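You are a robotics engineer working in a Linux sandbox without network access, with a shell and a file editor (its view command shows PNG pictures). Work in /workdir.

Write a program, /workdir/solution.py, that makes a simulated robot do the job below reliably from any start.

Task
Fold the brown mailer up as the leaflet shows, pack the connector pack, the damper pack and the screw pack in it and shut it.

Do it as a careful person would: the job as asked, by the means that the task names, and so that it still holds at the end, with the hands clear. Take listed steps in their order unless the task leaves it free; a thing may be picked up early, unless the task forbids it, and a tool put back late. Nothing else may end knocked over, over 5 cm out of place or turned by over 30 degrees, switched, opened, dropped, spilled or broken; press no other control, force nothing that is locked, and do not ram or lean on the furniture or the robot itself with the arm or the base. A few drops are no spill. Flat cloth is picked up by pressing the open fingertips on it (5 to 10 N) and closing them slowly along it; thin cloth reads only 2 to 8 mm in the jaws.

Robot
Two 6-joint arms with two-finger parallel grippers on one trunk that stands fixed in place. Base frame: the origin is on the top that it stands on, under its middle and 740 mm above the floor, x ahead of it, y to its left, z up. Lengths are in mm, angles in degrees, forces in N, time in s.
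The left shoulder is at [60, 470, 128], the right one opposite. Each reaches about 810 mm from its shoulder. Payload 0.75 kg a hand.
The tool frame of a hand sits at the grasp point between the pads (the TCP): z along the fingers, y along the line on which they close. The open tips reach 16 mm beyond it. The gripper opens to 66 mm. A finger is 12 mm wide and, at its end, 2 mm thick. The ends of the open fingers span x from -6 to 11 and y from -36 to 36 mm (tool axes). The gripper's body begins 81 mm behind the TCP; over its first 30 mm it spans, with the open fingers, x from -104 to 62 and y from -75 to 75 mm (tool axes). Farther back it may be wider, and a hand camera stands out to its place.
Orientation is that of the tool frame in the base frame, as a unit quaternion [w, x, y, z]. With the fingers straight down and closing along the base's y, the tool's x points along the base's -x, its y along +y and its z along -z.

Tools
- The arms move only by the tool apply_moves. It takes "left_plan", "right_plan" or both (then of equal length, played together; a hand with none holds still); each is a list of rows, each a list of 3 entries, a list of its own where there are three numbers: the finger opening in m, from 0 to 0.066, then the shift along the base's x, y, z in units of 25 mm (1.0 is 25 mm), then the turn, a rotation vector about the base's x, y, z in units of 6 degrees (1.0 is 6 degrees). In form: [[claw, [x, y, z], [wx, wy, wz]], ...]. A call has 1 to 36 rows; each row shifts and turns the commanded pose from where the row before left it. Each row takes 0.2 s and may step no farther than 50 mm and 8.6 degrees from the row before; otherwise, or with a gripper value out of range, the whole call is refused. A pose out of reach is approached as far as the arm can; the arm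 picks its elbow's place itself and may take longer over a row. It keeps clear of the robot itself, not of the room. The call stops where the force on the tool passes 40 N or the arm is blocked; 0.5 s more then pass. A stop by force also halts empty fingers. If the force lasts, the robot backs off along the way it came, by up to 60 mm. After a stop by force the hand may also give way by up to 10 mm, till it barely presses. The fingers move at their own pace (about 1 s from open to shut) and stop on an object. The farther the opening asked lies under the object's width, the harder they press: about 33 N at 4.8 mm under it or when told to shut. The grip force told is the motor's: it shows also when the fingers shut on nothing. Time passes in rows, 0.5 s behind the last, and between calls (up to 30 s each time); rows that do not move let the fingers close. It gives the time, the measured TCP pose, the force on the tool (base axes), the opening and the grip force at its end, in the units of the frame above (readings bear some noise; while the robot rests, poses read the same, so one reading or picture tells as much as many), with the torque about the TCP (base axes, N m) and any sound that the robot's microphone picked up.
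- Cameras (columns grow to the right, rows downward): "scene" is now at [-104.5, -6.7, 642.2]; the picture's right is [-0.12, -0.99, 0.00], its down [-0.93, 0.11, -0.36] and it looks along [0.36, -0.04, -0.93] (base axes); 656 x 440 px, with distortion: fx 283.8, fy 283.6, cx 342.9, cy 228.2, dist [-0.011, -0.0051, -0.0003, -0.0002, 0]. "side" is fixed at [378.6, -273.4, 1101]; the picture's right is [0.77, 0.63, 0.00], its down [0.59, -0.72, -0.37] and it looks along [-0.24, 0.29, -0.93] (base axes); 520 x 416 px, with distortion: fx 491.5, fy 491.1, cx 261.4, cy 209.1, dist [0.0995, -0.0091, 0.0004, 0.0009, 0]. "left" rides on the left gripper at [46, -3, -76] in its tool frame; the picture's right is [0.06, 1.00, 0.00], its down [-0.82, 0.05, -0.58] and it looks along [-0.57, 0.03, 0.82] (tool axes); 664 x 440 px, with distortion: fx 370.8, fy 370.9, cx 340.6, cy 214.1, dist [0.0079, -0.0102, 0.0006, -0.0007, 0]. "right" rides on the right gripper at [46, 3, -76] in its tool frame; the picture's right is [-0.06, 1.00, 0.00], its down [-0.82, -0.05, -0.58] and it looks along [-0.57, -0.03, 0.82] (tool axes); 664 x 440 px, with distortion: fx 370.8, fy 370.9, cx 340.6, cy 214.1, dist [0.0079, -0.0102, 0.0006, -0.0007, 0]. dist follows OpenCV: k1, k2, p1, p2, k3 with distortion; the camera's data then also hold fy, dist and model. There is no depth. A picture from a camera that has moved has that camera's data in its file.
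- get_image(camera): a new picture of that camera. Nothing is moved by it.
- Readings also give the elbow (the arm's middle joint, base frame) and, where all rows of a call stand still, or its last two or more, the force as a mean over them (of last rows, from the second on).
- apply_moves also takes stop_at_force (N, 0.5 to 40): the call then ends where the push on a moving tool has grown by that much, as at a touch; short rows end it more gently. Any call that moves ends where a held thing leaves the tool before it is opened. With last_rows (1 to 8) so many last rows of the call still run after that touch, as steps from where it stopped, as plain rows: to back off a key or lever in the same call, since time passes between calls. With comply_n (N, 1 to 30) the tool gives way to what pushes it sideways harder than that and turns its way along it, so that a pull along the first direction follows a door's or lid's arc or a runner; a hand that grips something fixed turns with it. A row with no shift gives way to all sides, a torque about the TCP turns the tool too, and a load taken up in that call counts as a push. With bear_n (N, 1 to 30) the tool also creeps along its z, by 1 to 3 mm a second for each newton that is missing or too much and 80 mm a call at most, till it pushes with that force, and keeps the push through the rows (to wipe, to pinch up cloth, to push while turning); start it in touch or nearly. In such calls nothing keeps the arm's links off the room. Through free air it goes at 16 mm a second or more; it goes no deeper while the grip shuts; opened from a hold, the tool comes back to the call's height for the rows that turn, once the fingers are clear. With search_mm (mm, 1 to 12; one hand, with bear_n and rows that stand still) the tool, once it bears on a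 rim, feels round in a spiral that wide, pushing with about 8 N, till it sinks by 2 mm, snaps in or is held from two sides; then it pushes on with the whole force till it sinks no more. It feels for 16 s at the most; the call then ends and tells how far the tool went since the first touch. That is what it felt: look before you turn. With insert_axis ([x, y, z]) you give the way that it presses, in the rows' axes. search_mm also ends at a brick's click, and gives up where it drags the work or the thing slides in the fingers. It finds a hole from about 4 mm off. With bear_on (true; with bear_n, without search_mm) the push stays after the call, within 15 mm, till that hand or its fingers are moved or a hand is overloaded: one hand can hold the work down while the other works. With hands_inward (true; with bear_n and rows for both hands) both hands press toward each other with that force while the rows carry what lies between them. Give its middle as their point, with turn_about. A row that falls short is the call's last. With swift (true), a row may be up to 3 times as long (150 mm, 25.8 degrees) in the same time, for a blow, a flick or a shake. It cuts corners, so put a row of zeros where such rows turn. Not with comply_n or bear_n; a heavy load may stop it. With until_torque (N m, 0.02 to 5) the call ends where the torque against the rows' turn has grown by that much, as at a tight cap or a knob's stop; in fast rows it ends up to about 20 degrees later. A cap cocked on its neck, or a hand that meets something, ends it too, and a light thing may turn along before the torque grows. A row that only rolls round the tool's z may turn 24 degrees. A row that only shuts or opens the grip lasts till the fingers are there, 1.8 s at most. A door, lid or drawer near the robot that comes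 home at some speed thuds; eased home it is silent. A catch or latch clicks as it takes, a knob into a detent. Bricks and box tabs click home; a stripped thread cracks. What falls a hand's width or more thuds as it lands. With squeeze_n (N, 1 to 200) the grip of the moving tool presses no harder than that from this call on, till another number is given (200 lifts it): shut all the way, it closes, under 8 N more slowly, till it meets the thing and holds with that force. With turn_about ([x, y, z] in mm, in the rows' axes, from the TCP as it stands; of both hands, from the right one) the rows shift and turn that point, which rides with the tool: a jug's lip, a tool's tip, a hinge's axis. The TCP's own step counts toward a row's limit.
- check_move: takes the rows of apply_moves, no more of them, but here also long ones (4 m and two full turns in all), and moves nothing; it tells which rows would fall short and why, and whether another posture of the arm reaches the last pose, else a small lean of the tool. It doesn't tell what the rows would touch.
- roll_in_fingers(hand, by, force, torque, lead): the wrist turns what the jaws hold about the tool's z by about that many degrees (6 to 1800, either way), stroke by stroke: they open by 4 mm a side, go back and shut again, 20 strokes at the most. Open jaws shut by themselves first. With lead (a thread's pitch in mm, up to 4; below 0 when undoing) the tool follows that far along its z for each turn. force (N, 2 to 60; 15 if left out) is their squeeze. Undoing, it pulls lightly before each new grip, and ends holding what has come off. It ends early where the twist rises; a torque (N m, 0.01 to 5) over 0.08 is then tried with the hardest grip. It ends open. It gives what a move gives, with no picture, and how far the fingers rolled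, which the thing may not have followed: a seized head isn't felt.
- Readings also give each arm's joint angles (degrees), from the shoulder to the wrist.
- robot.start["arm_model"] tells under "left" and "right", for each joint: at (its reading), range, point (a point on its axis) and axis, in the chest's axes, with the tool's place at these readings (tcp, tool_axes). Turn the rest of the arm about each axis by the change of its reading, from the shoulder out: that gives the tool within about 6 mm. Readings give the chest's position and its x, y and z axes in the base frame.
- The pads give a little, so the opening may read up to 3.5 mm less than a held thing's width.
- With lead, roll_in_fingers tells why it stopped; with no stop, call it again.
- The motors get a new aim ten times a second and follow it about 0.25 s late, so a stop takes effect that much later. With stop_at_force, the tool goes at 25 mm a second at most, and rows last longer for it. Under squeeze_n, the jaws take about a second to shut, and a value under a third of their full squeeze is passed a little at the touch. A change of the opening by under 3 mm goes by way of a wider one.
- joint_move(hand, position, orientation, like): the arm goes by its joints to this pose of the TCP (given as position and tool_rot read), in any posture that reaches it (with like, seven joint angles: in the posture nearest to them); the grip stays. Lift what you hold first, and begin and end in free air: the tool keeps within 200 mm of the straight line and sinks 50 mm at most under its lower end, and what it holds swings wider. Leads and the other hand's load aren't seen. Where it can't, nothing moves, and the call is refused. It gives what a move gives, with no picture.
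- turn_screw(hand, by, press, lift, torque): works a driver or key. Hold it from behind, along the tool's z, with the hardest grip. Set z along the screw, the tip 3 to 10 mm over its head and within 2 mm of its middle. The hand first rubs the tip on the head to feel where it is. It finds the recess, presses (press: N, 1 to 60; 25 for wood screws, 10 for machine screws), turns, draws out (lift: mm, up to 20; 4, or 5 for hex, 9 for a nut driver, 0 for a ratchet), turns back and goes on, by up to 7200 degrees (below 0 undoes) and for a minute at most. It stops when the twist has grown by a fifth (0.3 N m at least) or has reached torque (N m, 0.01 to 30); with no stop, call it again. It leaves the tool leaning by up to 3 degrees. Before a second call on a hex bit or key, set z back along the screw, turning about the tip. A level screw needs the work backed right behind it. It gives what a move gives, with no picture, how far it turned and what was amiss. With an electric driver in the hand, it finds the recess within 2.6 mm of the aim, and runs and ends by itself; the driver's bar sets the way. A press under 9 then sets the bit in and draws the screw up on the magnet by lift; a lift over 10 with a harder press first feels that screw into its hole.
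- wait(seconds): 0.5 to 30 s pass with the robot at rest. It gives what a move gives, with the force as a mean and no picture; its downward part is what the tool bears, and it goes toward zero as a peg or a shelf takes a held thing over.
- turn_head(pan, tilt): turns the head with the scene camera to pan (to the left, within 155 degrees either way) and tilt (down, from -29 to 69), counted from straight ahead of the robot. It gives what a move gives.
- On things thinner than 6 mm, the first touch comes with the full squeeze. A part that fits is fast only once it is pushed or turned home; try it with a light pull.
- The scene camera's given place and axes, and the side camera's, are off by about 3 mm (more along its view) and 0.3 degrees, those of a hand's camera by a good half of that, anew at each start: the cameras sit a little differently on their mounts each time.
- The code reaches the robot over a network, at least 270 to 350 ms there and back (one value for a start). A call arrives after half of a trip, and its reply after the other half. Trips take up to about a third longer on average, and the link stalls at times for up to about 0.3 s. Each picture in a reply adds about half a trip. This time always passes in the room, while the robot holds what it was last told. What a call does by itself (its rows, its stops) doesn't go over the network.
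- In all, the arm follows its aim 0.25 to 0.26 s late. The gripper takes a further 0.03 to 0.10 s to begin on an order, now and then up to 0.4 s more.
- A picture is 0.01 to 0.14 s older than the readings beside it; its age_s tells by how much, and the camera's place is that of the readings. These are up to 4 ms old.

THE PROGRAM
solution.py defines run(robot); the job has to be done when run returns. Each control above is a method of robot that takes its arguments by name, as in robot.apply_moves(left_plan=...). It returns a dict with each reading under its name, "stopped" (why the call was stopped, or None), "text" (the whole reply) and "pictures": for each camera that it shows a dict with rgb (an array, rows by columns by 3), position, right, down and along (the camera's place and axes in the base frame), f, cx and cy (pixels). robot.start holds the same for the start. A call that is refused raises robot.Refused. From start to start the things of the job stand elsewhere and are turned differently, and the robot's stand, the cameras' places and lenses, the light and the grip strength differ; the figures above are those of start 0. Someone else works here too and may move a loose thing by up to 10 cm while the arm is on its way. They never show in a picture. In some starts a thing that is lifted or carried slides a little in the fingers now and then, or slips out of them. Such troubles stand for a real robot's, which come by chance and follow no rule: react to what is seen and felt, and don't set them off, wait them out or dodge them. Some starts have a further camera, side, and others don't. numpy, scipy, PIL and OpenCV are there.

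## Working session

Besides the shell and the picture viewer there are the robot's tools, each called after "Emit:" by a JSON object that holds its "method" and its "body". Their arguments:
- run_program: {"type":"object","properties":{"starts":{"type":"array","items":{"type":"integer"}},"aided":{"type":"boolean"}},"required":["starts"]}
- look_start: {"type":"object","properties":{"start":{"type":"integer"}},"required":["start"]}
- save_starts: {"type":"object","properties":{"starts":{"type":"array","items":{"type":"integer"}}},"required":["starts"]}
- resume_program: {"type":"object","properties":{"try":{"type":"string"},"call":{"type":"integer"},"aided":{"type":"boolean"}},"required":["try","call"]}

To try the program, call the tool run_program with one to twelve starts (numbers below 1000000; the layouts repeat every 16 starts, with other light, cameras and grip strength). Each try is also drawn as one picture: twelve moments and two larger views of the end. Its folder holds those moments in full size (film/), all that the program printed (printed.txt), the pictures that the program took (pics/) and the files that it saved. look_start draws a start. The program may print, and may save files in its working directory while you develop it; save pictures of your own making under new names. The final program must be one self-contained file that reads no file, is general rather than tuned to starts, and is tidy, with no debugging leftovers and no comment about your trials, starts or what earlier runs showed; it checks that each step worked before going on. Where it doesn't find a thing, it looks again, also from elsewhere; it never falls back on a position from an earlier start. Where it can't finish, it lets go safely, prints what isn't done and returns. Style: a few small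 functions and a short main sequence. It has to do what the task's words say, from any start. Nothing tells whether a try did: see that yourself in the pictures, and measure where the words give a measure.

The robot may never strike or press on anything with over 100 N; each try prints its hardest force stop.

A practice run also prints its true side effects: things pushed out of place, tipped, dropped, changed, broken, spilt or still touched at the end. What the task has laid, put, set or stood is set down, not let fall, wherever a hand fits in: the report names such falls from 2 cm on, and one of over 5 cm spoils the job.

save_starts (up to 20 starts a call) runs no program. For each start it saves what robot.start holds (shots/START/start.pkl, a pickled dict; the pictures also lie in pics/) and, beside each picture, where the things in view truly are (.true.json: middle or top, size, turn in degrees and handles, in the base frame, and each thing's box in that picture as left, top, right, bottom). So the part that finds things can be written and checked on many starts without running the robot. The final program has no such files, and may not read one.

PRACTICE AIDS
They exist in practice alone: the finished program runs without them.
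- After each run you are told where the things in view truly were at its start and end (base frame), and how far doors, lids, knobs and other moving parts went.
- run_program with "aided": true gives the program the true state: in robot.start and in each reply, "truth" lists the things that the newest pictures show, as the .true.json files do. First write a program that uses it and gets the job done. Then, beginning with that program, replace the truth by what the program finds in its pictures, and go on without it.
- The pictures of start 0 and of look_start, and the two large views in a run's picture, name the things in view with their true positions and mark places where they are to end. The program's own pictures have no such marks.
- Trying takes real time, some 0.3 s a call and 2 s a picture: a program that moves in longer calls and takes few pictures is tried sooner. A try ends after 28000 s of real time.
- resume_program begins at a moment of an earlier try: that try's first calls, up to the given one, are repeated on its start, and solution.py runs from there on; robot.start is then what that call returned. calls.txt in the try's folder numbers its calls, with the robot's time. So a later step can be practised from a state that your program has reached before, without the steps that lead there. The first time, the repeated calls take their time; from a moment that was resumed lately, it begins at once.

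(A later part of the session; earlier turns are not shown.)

View /tmp/ends.png

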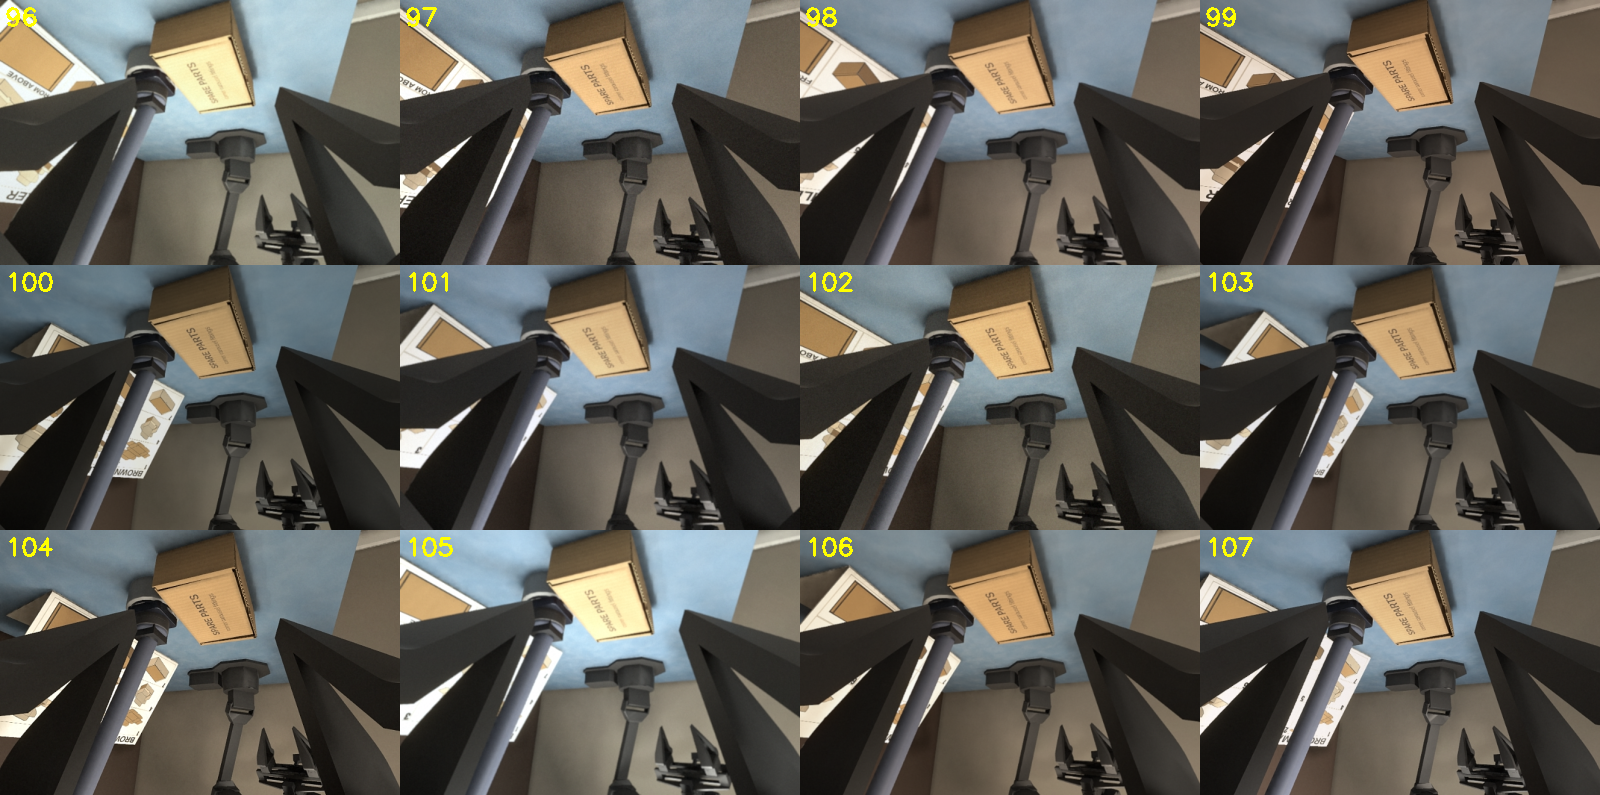

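View /workdir/runs/082_start101/film.png

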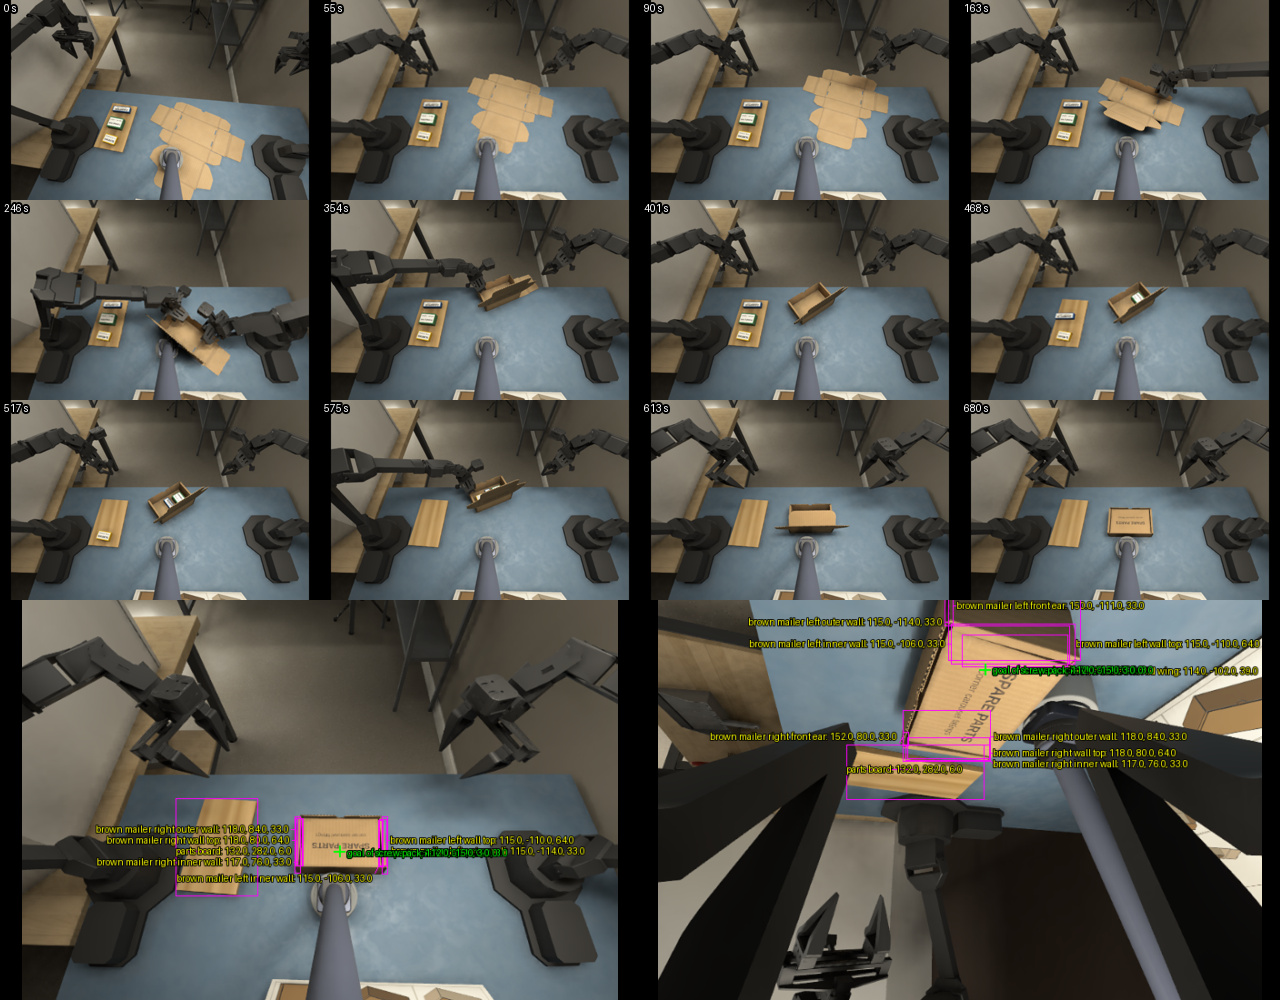

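```bash
cd /workdir && ls runs/082_start101; sed -n 300,352p runs/082_start101/calls.txt | cut -c1-160; for d in runs/082_*; do echo $d; grep -i -c "thud\|left the tool\|slid\|slip" $d/calls.txt; cat $d/printed.txt; done
```

```text
calls.txt
film
film.png
pics
printed.txt
solution.py
300 526.4 s get_image
301 530.8 s apply_moves
302 531.9 s apply_moves
303 532.9 s apply_moves
304 534.0 s apply_moves
305 536.6 s apply_moves
306 537.0 s get_image
307 537.6 s get_image
308 543.8 s apply_moves
309 545.6 s apply_moves
310 546.9 s apply_moves
311 548.1 s apply_moves
312 549.2 s apply_moves
313 551.4 s apply_moves
314 553.1 s apply_moves
315 554.5 s apply_moves
316 554.9 s get_image
317 559.0 s apply_moves
318 559.3 s get_image
319 559.9 s get_image
320 560.7 s get_image
321 561.2 s get_image
322 561.7 s get_image
323 564.6 s apply_moves
324 567.7 s apply_moves
325 569.2 s apply_moves
326 570.2 s apply_moves
327 572.1 s apply_moves
328 573.2 s apply_moves
329 574.2 s apply_moves
330 574.5 s get_image
331 575.1 s get_image
332 579.4 s apply_moves
333 580.8 s apply_moves
334 584.1 s apply_moves
335 588.3 s apply_moves
336 591.0 s apply_moves
337 596.1 s apply_moves
338 597.1 s apply_moves
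339 599.8 s apply_moves
340 600.8 s apply_moves
341 601.9 s apply_moves
342 605.7 s apply_moves
343 608.6 s apply_moves
344 608.9 s get_image
345 609.5 s get_image
346 610.0 s get_image
347 612.6 s apply_moves
348 612.9 s get_image
349 613.5 s get_image
350 614.0 s get_image
351 617.5 s apply_moves
352 622.0 s apply_moves
runs/082_start100
0
The mailer is folded, packed and shut.
runs/082_start101
0
put_in: the fingers missed the pack
The mailer is folded, packed and shut.
runs/082_start102
0
put_in: the fingers missed the pack
The mailer is folded, packed and shut.
runs/082_start103
0
fold_side: the tabs did not click home
put_in: the fingers missed the pack
The mailer is folded, packed and shut.
runs/082_start104
0
The mailer is folded, packed and shut.
runs/082_start105
0
The mailer is folded, packed and shut.
runs/082_start106
0
The mailer is folded, packed and shut.
runs/082_start107
0
The mailer is folded, packed and shut.
runs/082_start96
0
The mailer is folded, packed and shut.
runs/082_start97
0
The mailer is folded, packed and shut.
runs/082_start98
0
put_in: the fingers missed the pack
The mailer is folded, packed and shut.
runs/082_start99
0
The mailer is folded, packed and shut.
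```

```bash
cd /workdir && cat > dev/inside.py <<'E'
import sys,glob,os,cv2,numpy as np
ims=[]
for d in sorted(glob.glob(f'/workdir/runs/{sys.argv[1]}_*'),key=lambda s:int(s.split('start')[-1])):
    ls=sorted(glob.glob(d+'/pics/*_left.png'))
    im=cv2.resize(cv2.imread(ls[-5]),(400,265))
    cv2.putText(im,d.split('start')[-1],(5,25),0,.8,(0,255,255),2)
    ims.append(im)
while len(ims)%4: ims.append(0*ims[0])
cv2.imwrite('/tmp/inside.png',np.vstack([np.hstack(ims[i:i+4]) for i in range(0,len(ims),4)]))
E
python dev/inside.py 082
```

```text
(no output)
```

View /tmp/inside.png

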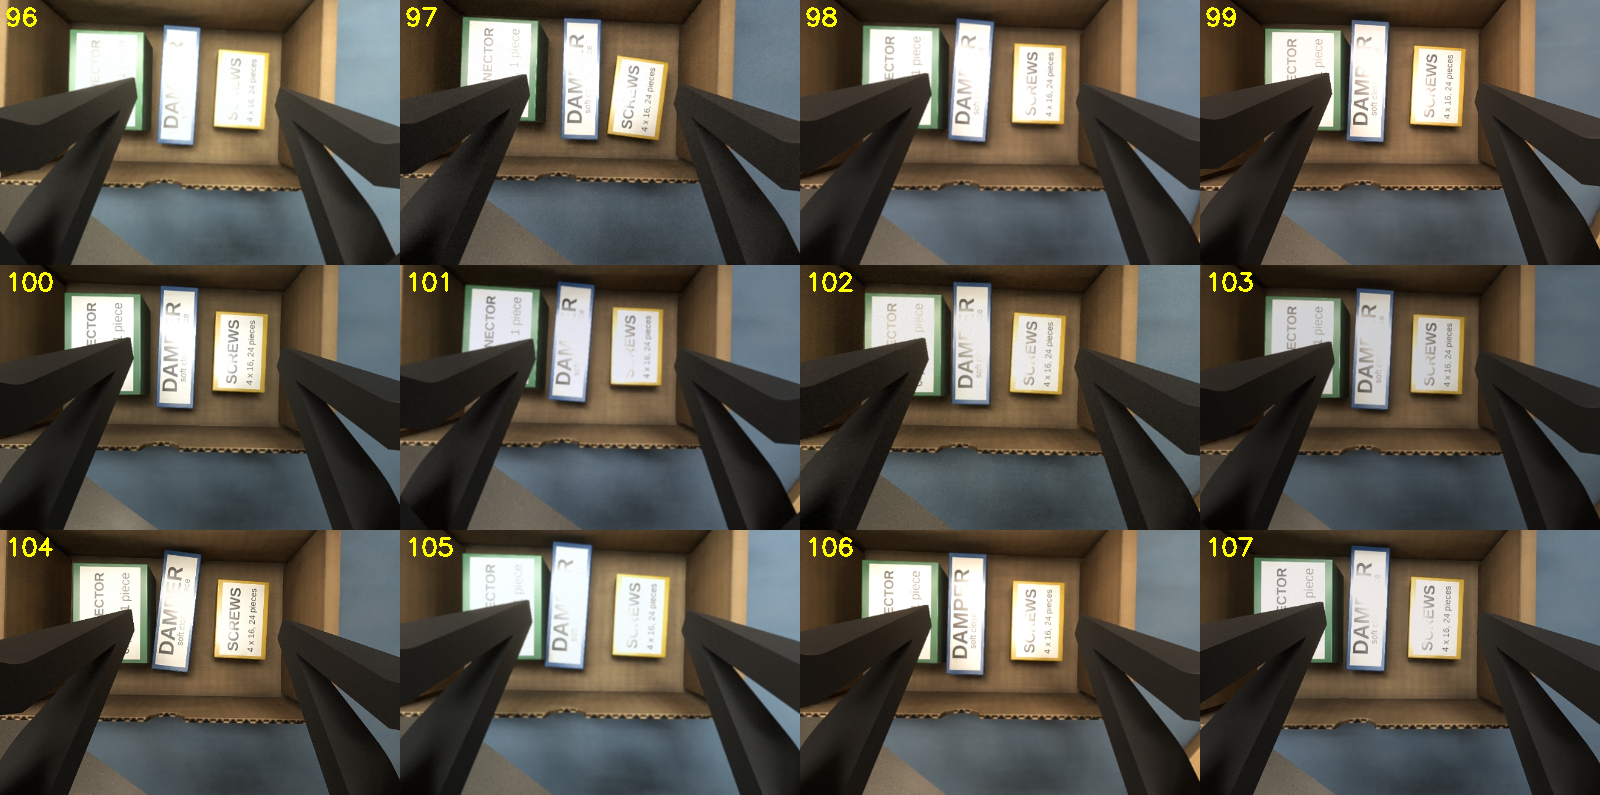

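Emit:
{"method": "run_program", "body": {"starts": [84,89,108,109,110,111,112,113,114,115,116,117]}}

```text
start 84: the program ran to its end; ended at 650 s after 353 calls; force stops 0; side effects: none; picture: runs/083_start84/film.png
truly, at the start (base frame, mm): brown mailer middle [181.0, -98.0, 2.0], turned 110.0 degrees; connector pack middle [136.0, 288.0, 28.0], turned 95.0 degrees; brown mailer inside top [178.0, -99.0, 3.0], turned 110.0 degrees; damper pack middle [215.0, 297.0, 23.0], turned 100.0 degrees; screw pack middle [57.0, 279.0, 22.0], turned 90.0 degrees; brown mailer right front ear middle [224.0, 46.0, 2.0], turned to -0.0 degrees (shut 90.0, open 0.0); brown mailer front wall middle [266.0, -67.0, 2.0], turned to 0.0 degrees (shut 90.0, open 0.0); brown mailer right outer wall middle [137.0, 24.0, 2.0], turned to -0.0 degrees (shut 90.0, open 0.0); brown mailer right wall top middle [125.0, 57.0, 2.0], turned to 0.0 degrees (shut 90.0, open 0.0); brown mailer right inner wall middle [113.0, 89.0, 2.0], turned to 0.0 degrees (shut 90.0, open 0.0); brown mailer left front ear middle [307.0, -181.0, 2.0], turned to -0.0 degrees (shut 90.0, open 0.0); brown mailer right back ear middle [56.0, -14.0, 2.0], turned to 0.0 degrees (shut 90.0, open 0.0); brown mailer back wall middle [96.0, -129.0, 2.0], turned to -0.0 degrees (shut 90.0, open 0.0); parts board middle [133.0, 288.0, 6.0], turned 96.0 degrees; brown mailer left outer wall middle [226.0, -220.0, 2.0], turned to -0.0 degrees (shut 90.0, open 0.0); brown mailer left wall top middle [238.0, -253.0, 2.0], turned to 0.0 degrees (shut 90.0, open 0.0)
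truly, at the end (base frame, mm): brown mailer middle [114.0, -14.0, 2.0], turned 90.0 degrees; brown mailer inside top [110.0, -14.0, 3.0], turned 90.0 degrees; damper pack middle [108.0, -12.0, 14.0], turned 179.0 degrees; screw pack middle [107.0, 38.0, 13.0], turned 179.0 degrees; brown mailer left wall top middle [114.0, -109.0, 64.0], turned to 92.5 degrees (shut 90.0, open 0.0); brown mailer right wall top middle [114.0, 81.0, 64.0], turned to 91.8 degrees (shut 90.0, open 0.0); brown mailer left front ear middle [148.0, -109.0, 33.0], turned to 89.5 degrees (shut 90.0, open 0.0); brown mailer left outer wall middle [114.0, -113.0, 33.0], turned to 89.6 degrees (shut 90.0, open 0.0); brown mailer left lid wing middle [111.0, -102.0, 39.0], turned to 89.0 degrees (shut 90.0, open 0.0); brown mailer left inner wall middle [114.0, -106.0, 33.0], turned to 86.8 degrees (shut 90.0, open 0.0); parts board middle [133.0, 288.0, 6.0], turned 96.0 degrees; brown mailer right front ear middle [148.0, 81.0, 33.0], turned to 89.5 degrees (shut 90.0, open 0.0); brown mailer right outer wall middle [114.0, 84.0, 33.0], turned to 89.5 degrees (shut 90.0, open 0.0); brown mailer left back ear middle [81.0, -109.0, 32.0], turned to 89.5 degrees (shut 90.0, open 0.0); brown mailer right lid wing middle [111.0, 73.0, 39.0], turned to 89.0 degrees (shut 90.0, open 0.0); brown mailer right inner wall middle [114.0, 77.0, 33.0], turned to 87.5 degrees (shut 90.0, open 0.0)
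truly, parts that move: brown mailer right front ear turns from 90 (shut) to 0 (open) degrees: -0 at the start, -0.6 to 163.3 on the way, 89.5 at the end; brown mailer front wall turns from 90 (shut) to 0 (open) degrees: 0 at the start, 0 to 99.2 on the way, 86.8 at the end; brown mailer right outer wall turns from 90 (shut) to 0 (open) degrees: -0 at the start, -0.3 to 90.4 on the way, 89.5 at the end; brown mailer right wall top turns from 90 (shut) to 0 (open) degrees: 0 at the start, 0 to 99.3 on the way, 91.8 at the end; brown mailer right inner wall turns from 90 (shut) to 0 (open) degrees: 0 at the start, 0 to 109.3 on the way, 87.5 at the end; brown mailer left front ear turns from 90 (shut) to 0 (open) degrees: -0 at the start, -0.6 to 163.1 on the way, 89.5 at the end; brown mailer right back ear turns from 90 (shut) to 0 (open) degrees: 0 at the start, -1.9 to 144.9 on the way, 89.5 at the end; brown mailer back wall turns from 90 (shut) to 0 (open) degrees: -0 at the start, -0.1 to 135.4 on the way, 88.7 at the end
The mailer is folded, packed and shut.

start 89: the program ran to its end; ended at 756 s after 417 calls; force stops 0; side effects: none; picture: runs/083_start89/film.png
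truly, at the start (base frame, mm): brown mailer middle [175.0, -96.0, 2.0], turned 64.0 degrees; connector pack middle [141.0, 306.0, 28.0], turned 81.0 degrees; brown mailer inside top [171.0, -94.0, 3.0], turned 64.0 degrees; damper pack middle [219.0, 295.0, 23.0], turned 86.0 degrees; screw pack middle [63.0, 317.0, 22.0], turned 76.0 degrees; brown mailer right front ear middle [308.0, -26.0, 2.0], turned to -0.0 degrees (shut 90.0, open 0.0); brown mailer right wall top middle [247.0, 52.0, 2.0], turned to 0.0 degrees (shut 90.0, open 0.0); brown mailer right outer wall middle [232.0, 21.0, 2.0], turned to -0.0 degrees (shut 90.0, open 0.0); brown mailer right inner wall middle [262.0, 83.0, 2.0], turned to 0.0 degrees (shut 90.0, open 0.0); brown mailer right back ear middle [148.0, 52.0, 2.0], turned to 0.0 degrees (shut 90.0, open 0.0); brown mailer front wall middle [256.0, -136.0, 2.0], turned to 0.0 degrees (shut 90.0, open 0.0); brown mailer back wall middle [93.0, -56.0, 2.0], turned to -0.0 degrees (shut 90.0, open 0.0); brown mailer right lid wing middle [61.0, 82.0, 2.0], turned to 0.0 degrees (shut 90.0, open 0.0); brown mailer left front ear middle [202.0, -244.0, 2.0], turned to -0.0 degrees (shut 90.0, open 0.0); brown mailer lid middle [14.0, -17.0, 2.0], turned to -0.0 degrees (shut 90.0, open 0.0); parts board middle [138.0, 306.0, 6.0], turned 82.0 degrees
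truly, at the end (base frame, mm): brown mailer middle [116.0, -14.0, 2.0], turned 89.0 degrees; connector pack middle [111.0, -60.0, 19.0], turned 179.0 degrees; brown mailer inside top [112.0, -14.0, 3.0], turned 89.0 degrees; damper pack middle [114.0, -13.0, 14.0], turned 177.0 degrees; screw pack middle [115.0, 38.0, 13.0], turned 178.0 degrees; brown mailer left wall top middle [115.0, -109.0, 64.0], turned to 92.2 degrees (shut 90.0, open 0.0); brown mailer right wall top middle [117.0, 81.0, 64.0], turned to 91.4 degrees (shut 90.0, open 0.0); brown mailer left front ear middle [149.0, -110.0, 33.0], turned to 89.5 degrees (shut 90.0, open 0.0); brown mailer left outer wall middle [115.0, -113.0, 33.0], turned to 89.5 degrees (shut 90.0, open 0.0); brown mailer left lid wing middle [110.0, -101.0, 39.0], turned to 89.0 degrees (shut 90.0, open 0.0); brown mailer left inner wall middle [115.0, -105.0, 33.0], turned to 87.1 degrees (shut 90.0, open 0.0); brown mailer right front ear middle [151.0, 81.0, 33.0], turned to 89.5 degrees (shut 90.0, open 0.0); parts board middle [138.0, 307.0, 6.0], turned 82.0 degrees; brown mailer right outer wall middle [117.0, 84.0, 33.0], turned to 89.5 degrees (shut 90.0, open 0.0); brown mailer right lid wing middle [112.0, 73.0, 39.0], turned to 89.0 degrees (shut 90.0, open 0.0); brown mailer right inner wall middle [117.0, 77.0, 33.0], turned to 87.9 degrees (shut 90.0, open 0.0)
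truly, parts that move: brown mailer right front ear turns from 90 (shut) to 0 (open) degrees: -0 at the start, -1.1 to 165.7 on the way, 89.5 at the end; brown mailer right wall top turns from 90 (shut) to 0 (open) degrees: 0 at the start, 0 to 98.6 on the way, 91.4 at the end; brown mailer right outer wall turns from 90 (shut) to 0 (open) degrees: -0 at the start, -0.8 to 90.5 on the way, 89.5 at the end; brown mailer right inner wall turns from 90 (shut) to 0 (open) degrees: 0 at the start, 0 to 109.6 on the way, 87.9 at the end; brown mailer right back ear turns from 90 (shut) to 0 (open) degrees: 0 at the start, -0.8 to 140.8 on the way, 89.5 at the end; brown mailer front wall turns from 90 (shut) to 0 (open) degrees: 0 at the start, 0 to 97.6 on the way, 86.8 at the end; brown mailer back wall turns from 90 (shut) to 0 (open) degrees: -0 at the start, -0.2 to 134.6 on the way, 87.6 at the end; brown mailer right lid wing turns from 90 (shut) to 0 (open) degrees: 0 at the start, -2.2 to 89.9 on the way, 89 at the end
survey: stopped in row 2 (right hand): the arm was blocked; the commanded pose is now the measured one
put_in: stopped in row 18 (left hand): the held thing left the tool; the commanded pose is now the measured one
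put_in: stopped in row 11 (left hand): the held thing left the tool; the commanded pose is now the measured one
The mailer is folded, packed and shut.

start 108: the program ran to its end; ended at 640 s after 348 calls; force stops 0; side effects: none; picture: runs/083_start108/film.png
truly, at the start (base frame, mm): brown mailer middle [174.0, -61.0, 2.0], turned 67.0 degrees; connector pack middle [119.0, 284.0, 28.0], turned 121.0 degrees; brown mailer inside top [170.0, -60.0, 3.0], turned 67.0 degrees; damper pack middle [186.0, 326.0, 23.0], turned 126.0 degrees; screw pack middle [53.0, 242.0, 22.0], turned 116.0 degrees; parts board middle [117.0, 282.0, 6.0], turned 122.0 degrees; brown mailer right inner wall middle [253.0, 122.0, 2.0], turned to 0.0 degrees (shut 90.0, open 0.0); brown mailer left front ear middle [207.0, -208.0, 2.0], turned to -0.0 degrees (shut 90.0, open 0.0); brown mailer right wall top middle [239.0, 90.0, 2.0], turned to 0.0 degrees (shut 90.0, open 0.0); brown mailer right back ear middle [140.0, 85.0, 2.0], turned to 0.0 degrees (shut 90.0, open 0.0); brown mailer right outer wall middle [225.0, 58.0, 2.0], turned to -0.0 degrees (shut 90.0, open 0.0); brown mailer left inner wall middle [94.0, -244.0, 2.0], turned to 0.0 degrees (shut 90.0, open 0.0); brown mailer left wall top middle [108.0, -213.0, 2.0], turned to 0.0 degrees (shut 90.0, open 0.0); brown mailer right lid wing middle [52.0, 112.0, 2.0], turned to 0.0 degrees (shut 90.0, open 0.0); brown mailer front wall middle [256.0, -97.0, 2.0], turned to 0.0 degrees (shut 90.0, open 0.0); brown mailer left outer wall middle [122.0, -181.0, 2.0], turned to -0.0 degrees (shut 90.0, open 0.0)
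truly, at the end (base frame, mm): brown mailer middle [113.0, -16.0, 2.0], turned 89.0 degrees; connector pack middle [107.0, -62.0, 19.0], turned 179.0 degrees; brown mailer inside top [109.0, -16.0, 3.0], turned 89.0 degrees; damper pack middle [108.0, -12.0, 14.0], turned 177.0 degrees; screw pack middle [111.0, 38.0, 13.0], turned 177.0 degrees; brown mailer left wall top middle [111.0, -111.0, 64.0], turned to 92.7 degrees (shut 90.0, open 0.0); brown mailer right wall top middle [115.0, 79.0, 64.0], turned to 91.8 degrees (shut 90.0, open 0.0); brown mailer left front ear middle [145.0, -112.0, 33.0], turned to 89.5 degrees (shut 90.0, open 0.0); brown mailer left outer wall middle [111.0, -115.0, 33.0], turned to 89.5 degrees (shut 90.0, open 0.0); brown mailer left lid wing middle [107.0, -103.0, 39.0], turned to 89.0 degrees (shut 90.0, open 0.0); brown mailer left inner wall middle [111.0, -107.0, 33.0], turned to 86.7 degrees (shut 90.0, open 0.0); parts board middle [117.0, 282.0, 6.0], turned 122.0 degrees; brown mailer right front ear middle [149.0, 78.0, 33.0], turned to 89.5 degrees (shut 90.0, open 0.0); brown mailer right outer wall middle [115.0, 83.0, 33.0], turned to 89.5 degrees (shut 90.0, open 0.0); brown mailer right lid wing middle [110.0, 71.0, 39.0], turned to 89.0 degrees (shut 90.0, open 0.0); brown mailer right inner wall middle [115.0, 75.0, 33.0], turned to 87.6 degrees (shut 90.0, open 0.0)
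truly, parts that move: brown mailer right inner wall turns from 90 (shut) to 0 (open) degrees: 0 at the start, 0 to 110.4 on the way, 87.6 at the end; brown mailer left front ear turns from 90 (shut) to 0 (open) degrees: -0 at the start, -1 to 160.5 on the way, 89.5 at the end; brown mailer right wall top turns from 90 (shut) to 0 (open) degrees: 0 at the start, 0 to 98.4 on the way, 91.8 at the end; brown mailer right back ear turns from 90 (shut) to 0 (open) degrees: 0 at the start, -2.6 to 145.3 on the way, 89.5 at the end; brown mailer right outer wall turns from 90 (shut) to 0 (open) degrees: -0 at the start, -0.5 to 90.5 on the way, 89.5 at the end; brown mailer left inner wall turns from 90 (shut) to 0 (open) degrees: 0 at the start, 0 to 109 on the way, 86.7 at the end; brown mailer left wall top turns from 90 (shut) to 0 (open) degrees: 0 at the start, 0 to 99.1 on the way, 92.7 at the end; brown mailer right lid wing turns from 90 (shut) to 0 (open) degrees: 0 at the start, -1.9 to 90.4 on the way, 89 at the end
The mailer is folded, packed and shut.

start 109: the program ran to its end; ended at 645 s after 348 calls; force stops 0; side effects: none; picture: runs/083_start109/film.png
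truly, at the start (base frame, mm): brown mailer middle [182.0, -66.0, 2.0], turned 109.0 degrees; connector pack middle [148.0, 281.0, 28.0], turned 108.0 degrees; brown mailer inside top [178.0, -67.0, 3.0], turned 109.0 degrees; damper pack middle [223.0, 308.0, 23.0], turned 113.0 degrees; screw pack middle [74.0, 255.0, 22.0], turned 103.0 degrees; brown mailer front wall middle [267.0, -36.0, 2.0], turned to 0.0 degrees (shut 90.0, open 0.0); brown mailer right front ear middle [226.0, 78.0, 2.0], turned to -0.0 degrees (shut 90.0, open 0.0); brown mailer left front ear middle [305.0, -151.0, 2.0], turned to -0.0 degrees (shut 90.0, open 0.0); brown mailer right outer wall middle [139.0, 57.0, 2.0], turned to -0.0 degrees (shut 90.0, open 0.0); brown mailer right wall top middle [128.0, 90.0, 2.0], turned to 0.0 degrees (shut 90.0, open 0.0); brown mailer left outer wall middle [224.0, -188.0, 2.0], turned to -0.0 degrees (shut 90.0, open 0.0); brown mailer right inner wall middle [117.0, 123.0, 2.0], turned to 0.0 degrees (shut 90.0, open 0.0); brown mailer back wall middle [96.0, -95.0, 2.0], turned to -0.0 degrees (shut 90.0, open 0.0); brown mailer left wall top middle [235.0, -221.0, 2.0], turned to 0.0 degrees (shut 90.0, open 0.0); brown mailer right back ear middle [58.0, 20.0, 2.0], turned to 0.0 degrees (shut 90.0, open 0.0); brown mailer left inner wall middle [246.0, -254.0, 2.0], turned to 0.0 degrees (shut 90.0, open 0.0)
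truly, at the end (base frame, mm): brown mailer middle [113.0, -17.0, 2.0], turned 89.0 degrees; connector pack middle [110.0, -63.0, 19.0], turned 179.0 degrees; brown mailer inside top [109.0, -17.0, 3.0], turned 89.0 degrees; damper pack middle [112.0, -16.0, 14.0], turned 178.0 degrees; screw pack middle [116.0, 33.0, 13.0], turned 178.0 degrees; brown mailer left wall top middle [112.0, -112.0, 64.0], turned to 92.6 degrees (shut 90.0, open 0.0); brown mailer left front ear middle [146.0, -112.0, 33.0], turned to 89.5 degrees (shut 90.0, open 0.0); brown mailer right wall top middle [115.0, 79.0, 64.0], turned to 92.7 degrees (shut 90.0, open 0.0); brown mailer left outer wall middle [112.0, -115.0, 33.0], turned to 89.5 degrees (shut 90.0, open 0.0); parts board middle [145.0, 280.0, 6.0], turned 109.0 degrees; brown mailer left lid wing middle [108.0, -104.0, 39.0], turned to 89.0 degrees (shut 90.0, open 0.0); brown mailer left inner wall middle [112.0, -108.0, 33.0], turned to 86.8 degrees (shut 90.0, open 0.0); brown mailer right front ear middle [149.0, 78.0, 33.0], turned to 89.5 degrees (shut 90.0, open 0.0); brown mailer right outer wall middle [115.0, 82.0, 33.0], turned to 89.5 degrees (shut 90.0, open 0.0); brown mailer left back ear middle [78.0, -111.0, 33.0], turned to 89.5 degrees (shut 90.0, open 0.0); brown mailer right lid wing middle [110.0, 71.0, 39.0], turned to 89.0 degrees (shut 90.0, open 0.0)
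truly, parts that move: brown mailer front wall turns from 90 (shut) to 0 (open) degrees: 0 at the start, 0 to 98.6 on the way, 87.4 at the end; brown mailer right front ear turns from 90 (shut) to 0 (open) degrees: -0 at the start, -1 to 163.1 on the way, 89.5 at the end; brown mailer left front ear turns from 90 (shut) to 0 (open) degrees: -0 at the start, -1.3 to 161.4 on the way, 89.5 at the end; brown mailer right outer wall turns from 90 (shut) to 0 (open) degrees: -0 at the start, -0.8 to 90.5 on the way, 89.5 at the end; brown mailer right wall top turns from 90 (shut) to 0 (open) degrees: 0 at the start, 0 to 99.3 on the way, 92.7 at the end; brown mailer left outer wall turns from 90 (shut) to 0 (open) degrees: -0 at the start, -0 to 90.4 on the way, 89.5 at the end; brown mailer right inner wall turns from 90 (shut) to 0 (open) degrees: 0 at the start, 0 to 100.7 on the way, 86.6 at the end; brown mailer back wall turns from 90 (shut) to 0 (open) degrees: -0 at the start, -0.1 to 135.9 on the way, 87.6 at the end
The mailer is folded, packed and shut.

start 110: the program ran to its end; ended at 627 s after 357 calls; force stops 0; side effects: none; picture: runs/083_start110/film.png
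truly, at the start (base frame, mm): brown mailer middle [169.0, -53.0, 2.0], turned 109.0 degrees; connector pack middle [124.0, 289.0, 28.0], turned 119.0 degrees; brown mailer inside top [165.0, -54.0, 3.0], turned 109.0 degrees; damper pack middle [192.0, 328.0, 23.0], turned 124.0 degrees; screw pack middle [55.0, 249.0, 22.0], turned 114.0 degrees; brown mailer left inner wall middle [235.0, -241.0, 2.0], turned to 0.0 degrees (shut 90.0, open 0.0); brown mailer left wall top middle [223.0, -209.0, 2.0], turned to 0.0 degrees (shut 90.0, open 0.0); brown mailer left outer wall middle [212.0, -176.0, 2.0], turned to -0.0 degrees (shut 90.0, open 0.0); brown mailer left front ear middle [293.0, -138.0, 2.0], turned to -0.0 degrees (shut 90.0, open 0.0); parts board middle [121.0, 287.0, 6.0], turned 120.0 degrees; brown mailer left back ear middle [125.0, -197.0, 2.0], turned to 0.0 degrees (shut 90.0, open 0.0)
truly, at the end (base frame, mm): brown mailer middle [114.0, -14.0, 2.0], turned 89.0 degrees; connector pack middle [110.0, -61.0, 19.0], turned 178.0 degrees; brown mailer inside top [110.0, -14.0, 3.0], turned 89.0 degrees; screw pack middle [110.0, 38.0, 13.0], turned 177.0 degrees; brown mailer left wall top middle [112.0, -109.0, 64.0], turned to 92.6 degrees (shut 90.0, open 0.0); brown mailer right wall top middle [115.0, 81.0, 64.0], turned to 92.2 degrees (shut 90.0, open 0.0); brown mailer left front ear middle [147.0, -110.0, 33.0], turned to 89.5 degrees (shut 90.0, open 0.0); brown mailer left outer wall middle [112.0, -113.0, 33.0], turned to 89.5 degrees (shut 90.0, open 0.0); brown mailer left lid wing middle [108.0, -101.0, 39.0], turned to 89.0 degrees (shut 90.0, open 0.0); brown mailer left inner wall middle [112.0, -106.0, 33.0], turned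 to 86.7 degrees (shut 90.0, open 0.0); parts board middle [121.0, 287.0, 6.0], turned 120.0 degrees; brown mailer right front ear middle [150.0, 81.0, 33.0], turned to 89.5 degrees (shut 90.0, open 0.0); brown mailer right outer wall middle [115.0, 84.0, 33.0], turned to 89.5 degrees (shut 90.0, open 0.0); brown mailer left back ear middle [79.0, -109.0, 33.0], turned to 89.5 degrees (shut 90.0, open 0.0); brown mailer right lid wing middle [111.0, 73.0, 39.0], turned to 89.0 degrees (shut 90.0, open 0.0); brown mailer right inner wall middle [115.0, 77.0, 33.0], turned to 87.1 degrees (shut 90.0, open 0.0)
truly, parts that move: brown mailer left inner wall turns from 90 (shut) to 0 (open) degrees: 0 at the start, 0 to 109.8 on the way, 86.7 at the end; brown mailer left wall top turns from 90 (shut) to 0 (open) degrees: 0 at the start, 0 to 98.9 on the way, 92.6 at the end; brown mailer left outer wall turns from 90 (shut) to 0 (open) degrees: -0 at the start, -0 to 90.4 on the way, 89.5 at the end; brown mailer left front ear turns from 90 (shut) to 0 (open) degrees: -0 at the start, -1 to 162.3 on the way, 89.5 at the end; brown mailer left back ear turns from 90 (shut) to 0 (open) degrees: 0 at the start, -3.4 to 157.8 on the way, 89.5 at the end; brown mailer right front ear turns from 90 (shut) to 0 (open) degrees: -0 at the start, -0.7 to 164.3 on the way, 89.5 at the end; brown mailer right inner wall turns from 90 (shut) to 0 (open) degrees: 0 at the start, 0 to 104.4 on the way, 87.1 at the end; brown mailer right wall top turns from 90 (shut) to 0 (open) degrees: 0 at the start, 0 to 99.2 on the way, 92.2 at the end
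The mailer is folded, packed and shut.

start 111: the program ran to its end; ended at 655 s after 361 calls; force stops 0; side effects: none; picture: runs/083_start111/film.png
truly, at the start (base frame, mm): brown mailer middle [198.0, -43.0, 2.0], turned 118.0 degrees; connector pack middle [207.0, 286.0, 28.0], turned 98.0 degrees; brown mailer inside top [195.0, -45.0, 3.0], turned 118.0 degrees; damper pack middle [285.0, 298.0, 23.0], turned 103.0 degrees; screw pack middle [129.0, 273.0, 22.0], turned 93.0 degrees; brown mailer front wall middle [278.0, -1.0, 2.0], turned to 0.0 degrees (shut 90.0, open 0.0); brown mailer right front ear middle [221.0, 105.0, 2.0], turned to -0.0 degrees (shut 90.0, open 0.0); brown mailer left front ear middle [334.0, -109.0, 2.0], turned to -0.0 degrees (shut 90.0, open 0.0); brown mailer right outer wall middle [138.0, 72.0, 2.0], turned to -0.0 degrees (shut 90.0, open 0.0); brown mailer left outer wall middle [259.0, -158.0, 2.0], turned to -0.0 degrees (shut 90.0, open 0.0); brown mailer back wall middle [118.0, -86.0, 2.0], turned to -0.0 degrees (shut 90.0, open 0.0); brown mailer right wall top middle [122.0, 103.0, 2.0], turned to 0.0 degrees (shut 90.0, open 0.0); brown mailer left wall top middle [275.0, -189.0, 2.0], turned to 0.0 degrees (shut 90.0, open 0.0); brown mailer right inner wall middle [106.0, 133.0, 2.0], turned to 0.0 degrees (shut 90.0, open 0.0); brown mailer left inner wall middle [291.0, -220.0, 2.0], turned to 0.0 degrees (shut 90.0, open 0.0); brown mailer right back ear middle [63.0, 22.0, 2.0], turned to 0.0 degrees (shut 90.0, open 0.0)
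truly, at the end (base frame, mm): brown mailer middle [117.0, -15.0, 2.0], turned 89.0 degrees; connector pack middle [108.0, -64.0, 19.0], turned 179.0 degrees; brown mailer inside top [113.0, -15.0, 3.0], turned 89.0 degrees; damper pack middle [113.0, -14.0, 14.0], turned 178.0 degrees; screw pack middle [113.0, 36.0, 13.0], turned 178.0 degrees; brown mailer left wall top middle [114.0, -110.0, 64.0], turned to 92.2 degrees (shut 90.0, open 0.0); brown mailer right wall top middle [119.0, 80.0, 64.0], turned to 92.0 degrees (shut 90.0, open 0.0); brown mailer left front ear middle [149.0, -111.0, 33.0], turned to 89.5 degrees (shut 90.0, open 0.0); parts board middle [204.0, 285.0, 6.0], turned 99.0 degrees; brown mailer left outer wall middle [114.0, -114.0, 33.0], turned to 89.5 degrees (shut 90.0, open 0.0); brown mailer left lid wing middle [111.0, -102.0, 39.0], turned to 89.0 degrees (shut 90.0, open 0.0); brown mailer left inner wall middle [115.0, -107.0, 33.0], turned to 87.1 degrees (shut 90.0, open 0.0); brown mailer right front ear middle [153.0, 79.0, 33.0], turned to 89.5 degrees (shut 90.0, open 0.0); brown mailer right outer wall middle [119.0, 83.0, 33.0], turned to 89.5 degrees (shut 90.0, open 0.0); brown mailer right lid wing middle [115.0, 72.0, 39.0], turned to 89.0 degrees (shut 90.0, open 0.0); brown mailer right inner wall middle [119.0, 76.0, 33.0], turned to 87.4 degrees (shut 90.0, open 0.0)
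truly, parts that move: brown mailer front wall turns from 90 (shut) to 0 (open) degrees: 0 at the start, 0 to 98.1 on the way, 87 at the end; brown mailer right front ear turns from 90 (shut) to 0 (open) degrees: -0 at the start, -0.9 to 166.4 on the way, 89.5 at the end; brown mailer left front ear turns from 90 (shut) to 0 (open) degrees: -0 at the start, -1 to 162.6 on the way, 89.5 at the end; brown mailer right outer wall turns from 90 (shut) to 0 (open) degrees: -0 at the start, -0.5 to 90.5 on the way, 89.5 at the end; brown mailer left outer wall turns from 90 (shut) to 0 (open) degrees: -0 at the start, -0.1 to 90.4 on the way, 89.5 at the end; brown mailer back wall turns from 90 (shut) to 0 (open) degrees: -0 at the start, -0.1 to 127 on the way, 88.5 at the end; brown mailer right wall top turns from 90 (shut) to 0 (open) degrees: 0 at the start, 0 to 99.1 on the way, 92 at the end; brown mailer left wall top turns from 90 (shut) to 0 (open) degrees: 0 at the start, 0 to 98.9 on the way, 92.2 at the end
The mailer is folded, packed and shut.

start 112: the program ran to its end; ended at 683 s after 379 calls; force stops 0; side effects: none; picture: runs/083_start112/film.png
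truly, at the start (base frame, mm): brown mailer middle [172.0, -87.0, 2.0], turned 66.0 degrees; connector pack middle [107.0, 291.0, 28.0], turned 103.0 degrees; brown mailer inside top [169.0, -85.0, 3.0], turned 66.0 degrees; damper pack middle [183.0, 309.0, 23.0], turned 108.0 degrees; screw pack middle [30.0, 272.0, 22.0], turned 98.0 degrees; brown mailer left front ear middle [204.0, -234.0, 2.0], turned to -0.0 degrees (shut 90.0, open 0.0); parts board middle [104.0, 290.0, 6.0], turned 104.0 degrees; brown mailer left inner wall middle [91.0, -268.0, 2.0], turned to 0.0 degrees (shut 90.0, open 0.0); brown mailer left wall top middle [105.0, -237.0, 2.0], turned to 0.0 degrees (shut 90.0, open 0.0); brown mailer front wall middle [255.0, -124.0, 2.0], turned to 0.0 degrees (shut 90.0, open 0.0); brown mailer left outer wall middle [119.0, -205.0, 2.0], turned to -0.0 degrees (shut 90.0, open 0.0)
truly, at the end (base frame, mm): brown mailer middle [113.0, -14.0, 2.0], turned 90.0 degrees; connector pack middle [111.0, -60.0, 19.0], turned -179.0 degrees; brown mailer inside top [109.0, -14.0, 3.0], turned 90.0 degrees; screw pack middle [106.0, 41.0, 13.0], turned 179.0 degrees; brown mailer left wall top middle [113.0, -109.0, 64.0], turned to 92.7 degrees (shut 90.0, open 0.0); brown mailer right wall top middle [113.0, 81.0, 64.0], turned to 92.5 degrees (shut 90.0, open 0.0); brown mailer left front ear middle [147.0, -109.0, 33.0], turned to 89.5 degrees (shut 90.0, open 0.0); brown mailer left outer wall middle [113.0, -113.0, 33.0], turned to 89.6 degrees (shut 90.0, open 0.0); brown mailer left lid wing middle [112.0, -101.0, 39.0], turned to 89.0 degrees (shut 90.0, open 0.0); brown mailer left inner wall middle [113.0, -105.0, 33.0], turned to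 86.6 degrees (shut 90.0, open 0.0); brown mailer right front ear middle [147.0, 81.0, 33.0], turned to 89.5 degrees (shut 90.0, open 0.0); parts board middle [104.0, 290.0, 6.0], turned 104.0 degrees; brown mailer right outer wall middle [113.0, 85.0, 33.0], turned to 89.6 degrees (shut 90.0, open 0.0); brown mailer right lid wing middle [111.0, 73.0, 39.0], turned to 89.0 degrees (shut 90.0, open 0.0); brown mailer right inner wall middle [113.0, 77.0, 33.0], turned to 86.9 degrees (shut 90.0, open 0.0); brown mailer right back ear middle [80.0, 81.0, 32.0], turned to 89.5 degrees (shut 90.0, open 0.0)
truly, parts that move: brown mailer left front ear turns from 90 (shut) to 0 (open) degrees: -0 at the start, -0.6 to 164.6 on the way, 89.5 at the end; brown mailer left inner wall turns from 90 (shut) to 0 (open) degrees: 0 at the start, 0 to 109.3 on the way, 86.6 at the end; brown mailer left wall top turns from 90 (shut) to 0 (open) degrees: 0 at the start, 0 to 99 on the way, 92.7 at the end; brown mailer front wall turns from 90 (shut) to 0 (open) degrees: 0 at the start, 0 to 98.3 on the way, 87 at the end; brown mailer left outer wall turns from 90 (shut) to 0 (open) degrees: -0 at the start, -0 to 90.4 on the way, 89.6 at the end; brown mailer right inner wall turns from 90 (shut) to 0 (open) degrees: 0 at the start, 0 to 109.3 on the way, 86.9 at the end; brown mailer right wall top turns from 90 (shut) to 0 (open) degrees: 0 at the start, 0 to 99.3 on the way, 92.5 at the end; brown mailer right outer wall turns from 90 (shut) to 0 (open) degrees: -0 at the start, -0.4 to 90.5 on the way, 89.6 at the end
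put_in: stopped in row 9 (left hand): the held thing left the tool; the commanded pose is now the measured one
The mailer is folded, packed and shut.

start 113: the program ran to its end; ended at 645 s after 351 calls; force stops 0; side effects: none; picture: runs/083_start113/film.png
truly, at the start (base frame, mm): brown mailer middle [180.0, -43.0, 2.0], turned 66.0 degrees; connector pack middle [141.0, 334.0, 28.0], turned 86.0 degrees; brown mailer inside top [177.0, -41.0, 3.0], turned 66.0 degrees; damper pack middle [220.0, 330.0, 23.0], turned 91.0 degrees; screw pack middle [62.0, 338.0, 22.0], turned 81.0 degrees; parts board middle [138.0, 334.0, 6.0], turned 87.0 degrees; brown mailer right inner wall middle [262.0, 139.0, 2.0], turned to 0.0 degrees (shut 90.0, open 0.0); brown mailer right wall top middle [248.0, 107.0, 2.0], turned to 0.0 degrees (shut 90.0, open 0.0); brown mailer right outer wall middle [233.0, 76.0, 2.0], turned to -0.0 degrees (shut 90.0, open 0.0); brown mailer right back ear middle [149.0, 104.0, 2.0], turned to 0.0 degrees (shut 90.0, open 0.0); brown mailer right front ear middle [311.0, 31.0, 2.0], turned to -0.0 degrees (shut 90.0, open 0.0); brown mailer left front ear middle [212.0, -190.0, 2.0], turned to -0.0 degrees (shut 90.0, open 0.0); brown mailer right lid wing middle [61.0, 132.0, 2.0], turned to 0.0 degrees (shut 90.0, open 0.0); brown mailer left inner wall middle [98.0, -225.0, 2.0], turned to 0.0 degrees (shut 90.0, open 0.0)
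truly, at the end (base frame, mm): brown mailer middle [114.0, -12.0, 2.0], turned 90.0 degrees; connector pack middle [108.0, -59.0, 19.0], turned -178.0 degrees; brown mailer inside top [110.0, -12.0, 3.0], turned 90.0 degrees; damper pack middle [106.0, -7.0, 14.0], turned 180.0 degrees; screw pack middle [121.0, 41.0, 13.0], turned 175.0 degrees; brown mailer left wall top middle [115.0, -107.0, 64.0], turned to 93.0 degrees (shut 90.0, open 0.0); brown mailer right wall top middle [114.0, 84.0, 64.0], turned to 92.8 degrees (shut 90.0, open 0.0); brown mailer left front ear middle [149.0, -107.0, 33.0], turned to 89.5 degrees (shut 90.0, open 0.0); brown mailer left outer wall middle [115.0, -110.0, 33.0], turned to 89.6 degrees (shut 90.0, open 0.0); brown mailer left lid wing middle [112.0, -99.0, 39.0], turned to 89.0 degrees (shut 90.0, open 0.0); brown mailer left inner wall middle [115.0, -103.0, 33.0], turned to 86.3 degrees (shut 90.0, open 0.0); brown mailer right front ear middle [148.0, 84.0, 33.0], turned to 89.5 degrees (shut 90.0, open 0.0); brown mailer right outer wall middle [114.0, 87.0, 33.0], turned to 89.6 degrees (shut 90.0, open 0.0); brown mailer right lid wing middle [112.0, 76.0, 39.0], turned to 89.0 degrees (shut 90.0, open 0.0); brown mailer left back ear middle [82.0, -107.0, 32.0], turned to 89.5 degrees (shut 90.0, open 0.0); brown mailer right inner wall middle [114.0, 80.0, 33.0], turned to 86.5 degrees (shut 90.0, open 0.0)
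truly, parts that move: brown mailer right inner wall turns from 90 (shut) to 0 (open) degrees: 0 at the start, 0 to 104 on the way, 86.5 at the end; brown mailer right wall top turns from 90 (shut) to 0 (open) degrees: 0 at the start, 0 to 99.3 on the way, 92.8 at the end; brown mailer right outer wall turns from 90 (shut) to 0 (open) degrees: -0 at the start, -0.8 to 90.5 on the way, 89.6 at the end; brown mailer right back ear turns from 90 (shut) to 0 (open) degrees: 0 at the start, -2.2 to 143 on the way, 89.5 at the end; brown mailer right front ear turns from 90 (shut) to 0 (open) degrees: -0 at the start, -1.2 to 162.9 on the way, 89.5 at the end; brown mailer left front ear turns from 90 (shut) to 0 (open) degrees: -0 at the start, -1.3 to 161.6 on the way, 89.5 at the end; brown mailer right lid wing turns from 90 (shut) to 0 (open) degrees: 0 at the start, -1.9 to 90.8 on the way, 89 at the end; brown mailer left inner wall turns from 90 (shut) to 0 (open) degrees: 0 at the start, 0 to 102 on the way, 86.3 at the end
The mailer is folded, packed and shut.

start 114: the program ran to its end; ended at 663 s after 357 calls; force stops 0; side effects: none; picture: runs/083_start114/film.png
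truly, at the start (base frame, mm): brown mailer middle [168.0, -78.0, 2.0], turned 118.0 degrees; connector pack middle [116.0, 256.0, 28.0], turned 106.0 degrees; brown mailer inside top [164.0, -80.0, 3.0], turned 118.0 degrees; damper pack middle [191.0, 279.0, 23.0], turned 111.0 degrees; screw pack middle [40.0, 232.0, 22.0], turned 101.0 degrees; brown mailer left inner wall middle [262.0, -254.0, 2.0], turned to 0.0 degrees (shut 90.0, open 0.0); brown mailer left wall top middle [245.0, -224.0, 2.0], turned to 0.0 degrees (shut 90.0, open 0.0); parts board middle [113.0, 255.0, 6.0], turned 107.0 degrees; brown mailer left outer wall middle [229.0, -193.0, 2.0], turned to -0.0 degrees (shut 90.0, open 0.0); brown mailer left front ear middle [304.0, -143.0, 2.0], turned to -0.0 degrees (shut 90.0, open 0.0); brown mailer left back ear middle [146.0, -227.0, 2.0], turned to 0.0 degrees (shut 90.0, open 0.0); brown mailer right front ear middle [189.0, 71.0, 2.0], turned to -0.0 degrees (shut 90.0, open 0.0); brown mailer left lid wing middle [61.0, -260.0, 2.0], turned to 0.0 degrees (shut 90.0, open 0.0)
truly, at the end (base frame, mm): brown mailer middle [112.0, -15.0, 2.0], turned 90.0 degrees; connector pack middle [108.0, -61.0, 19.0], turned -180.0 degrees; brown mailer inside top [108.0, -15.0, 3.0], turned 90.0 degrees; damper pack middle [109.0, -11.0, 14.0], turned -180.0 degrees; screw pack middle [110.0, 37.0, 13.0], turned 179.0 degrees; brown mailer left wall top middle [112.0, -110.0, 64.0], turned to 92.7 degrees (shut 90.0, open 0.0); brown mailer left front ear middle [146.0, -110.0, 33.0], turned to 89.5 degrees (shut 90.0, open 0.0); brown mailer right wall top middle [112.0, 80.0, 64.0], turned to 92.9 degrees (shut 90.0, open 0.0); brown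 mailer left outer wall middle [112.0, -114.0, 33.0], turned to 89.6 degrees (shut 90.0, open 0.0); brown mailer left lid wing middle [109.0, -103.0, 39.0], turned to 89.0 degrees (shut 90.0, open 0.0); brown mailer left inner wall middle [112.0, -107.0, 33.0], turned to 86.7 degrees (shut 90.0, open 0.0); parts board middle [113.0, 255.0, 6.0], turned 107.0 degrees; brown mailer right front ear middle [146.0, 80.0, 33.0], turned to 89.5 degrees (shut 90.0, open 0.0); brown mailer left back ear middle [79.0, -110.0, 32.0], turned to 89.5 degrees (shut 90.0, open 0.0); brown mailer right outer wall middle [112.0, 83.0, 33.0], turned to 89.6 degrees (shut 90.0, open 0.0); brown mailer right lid wing middle [108.0, 72.0, 39.0], turned to 89.0 degrees (shut 90.0, open 0.0)
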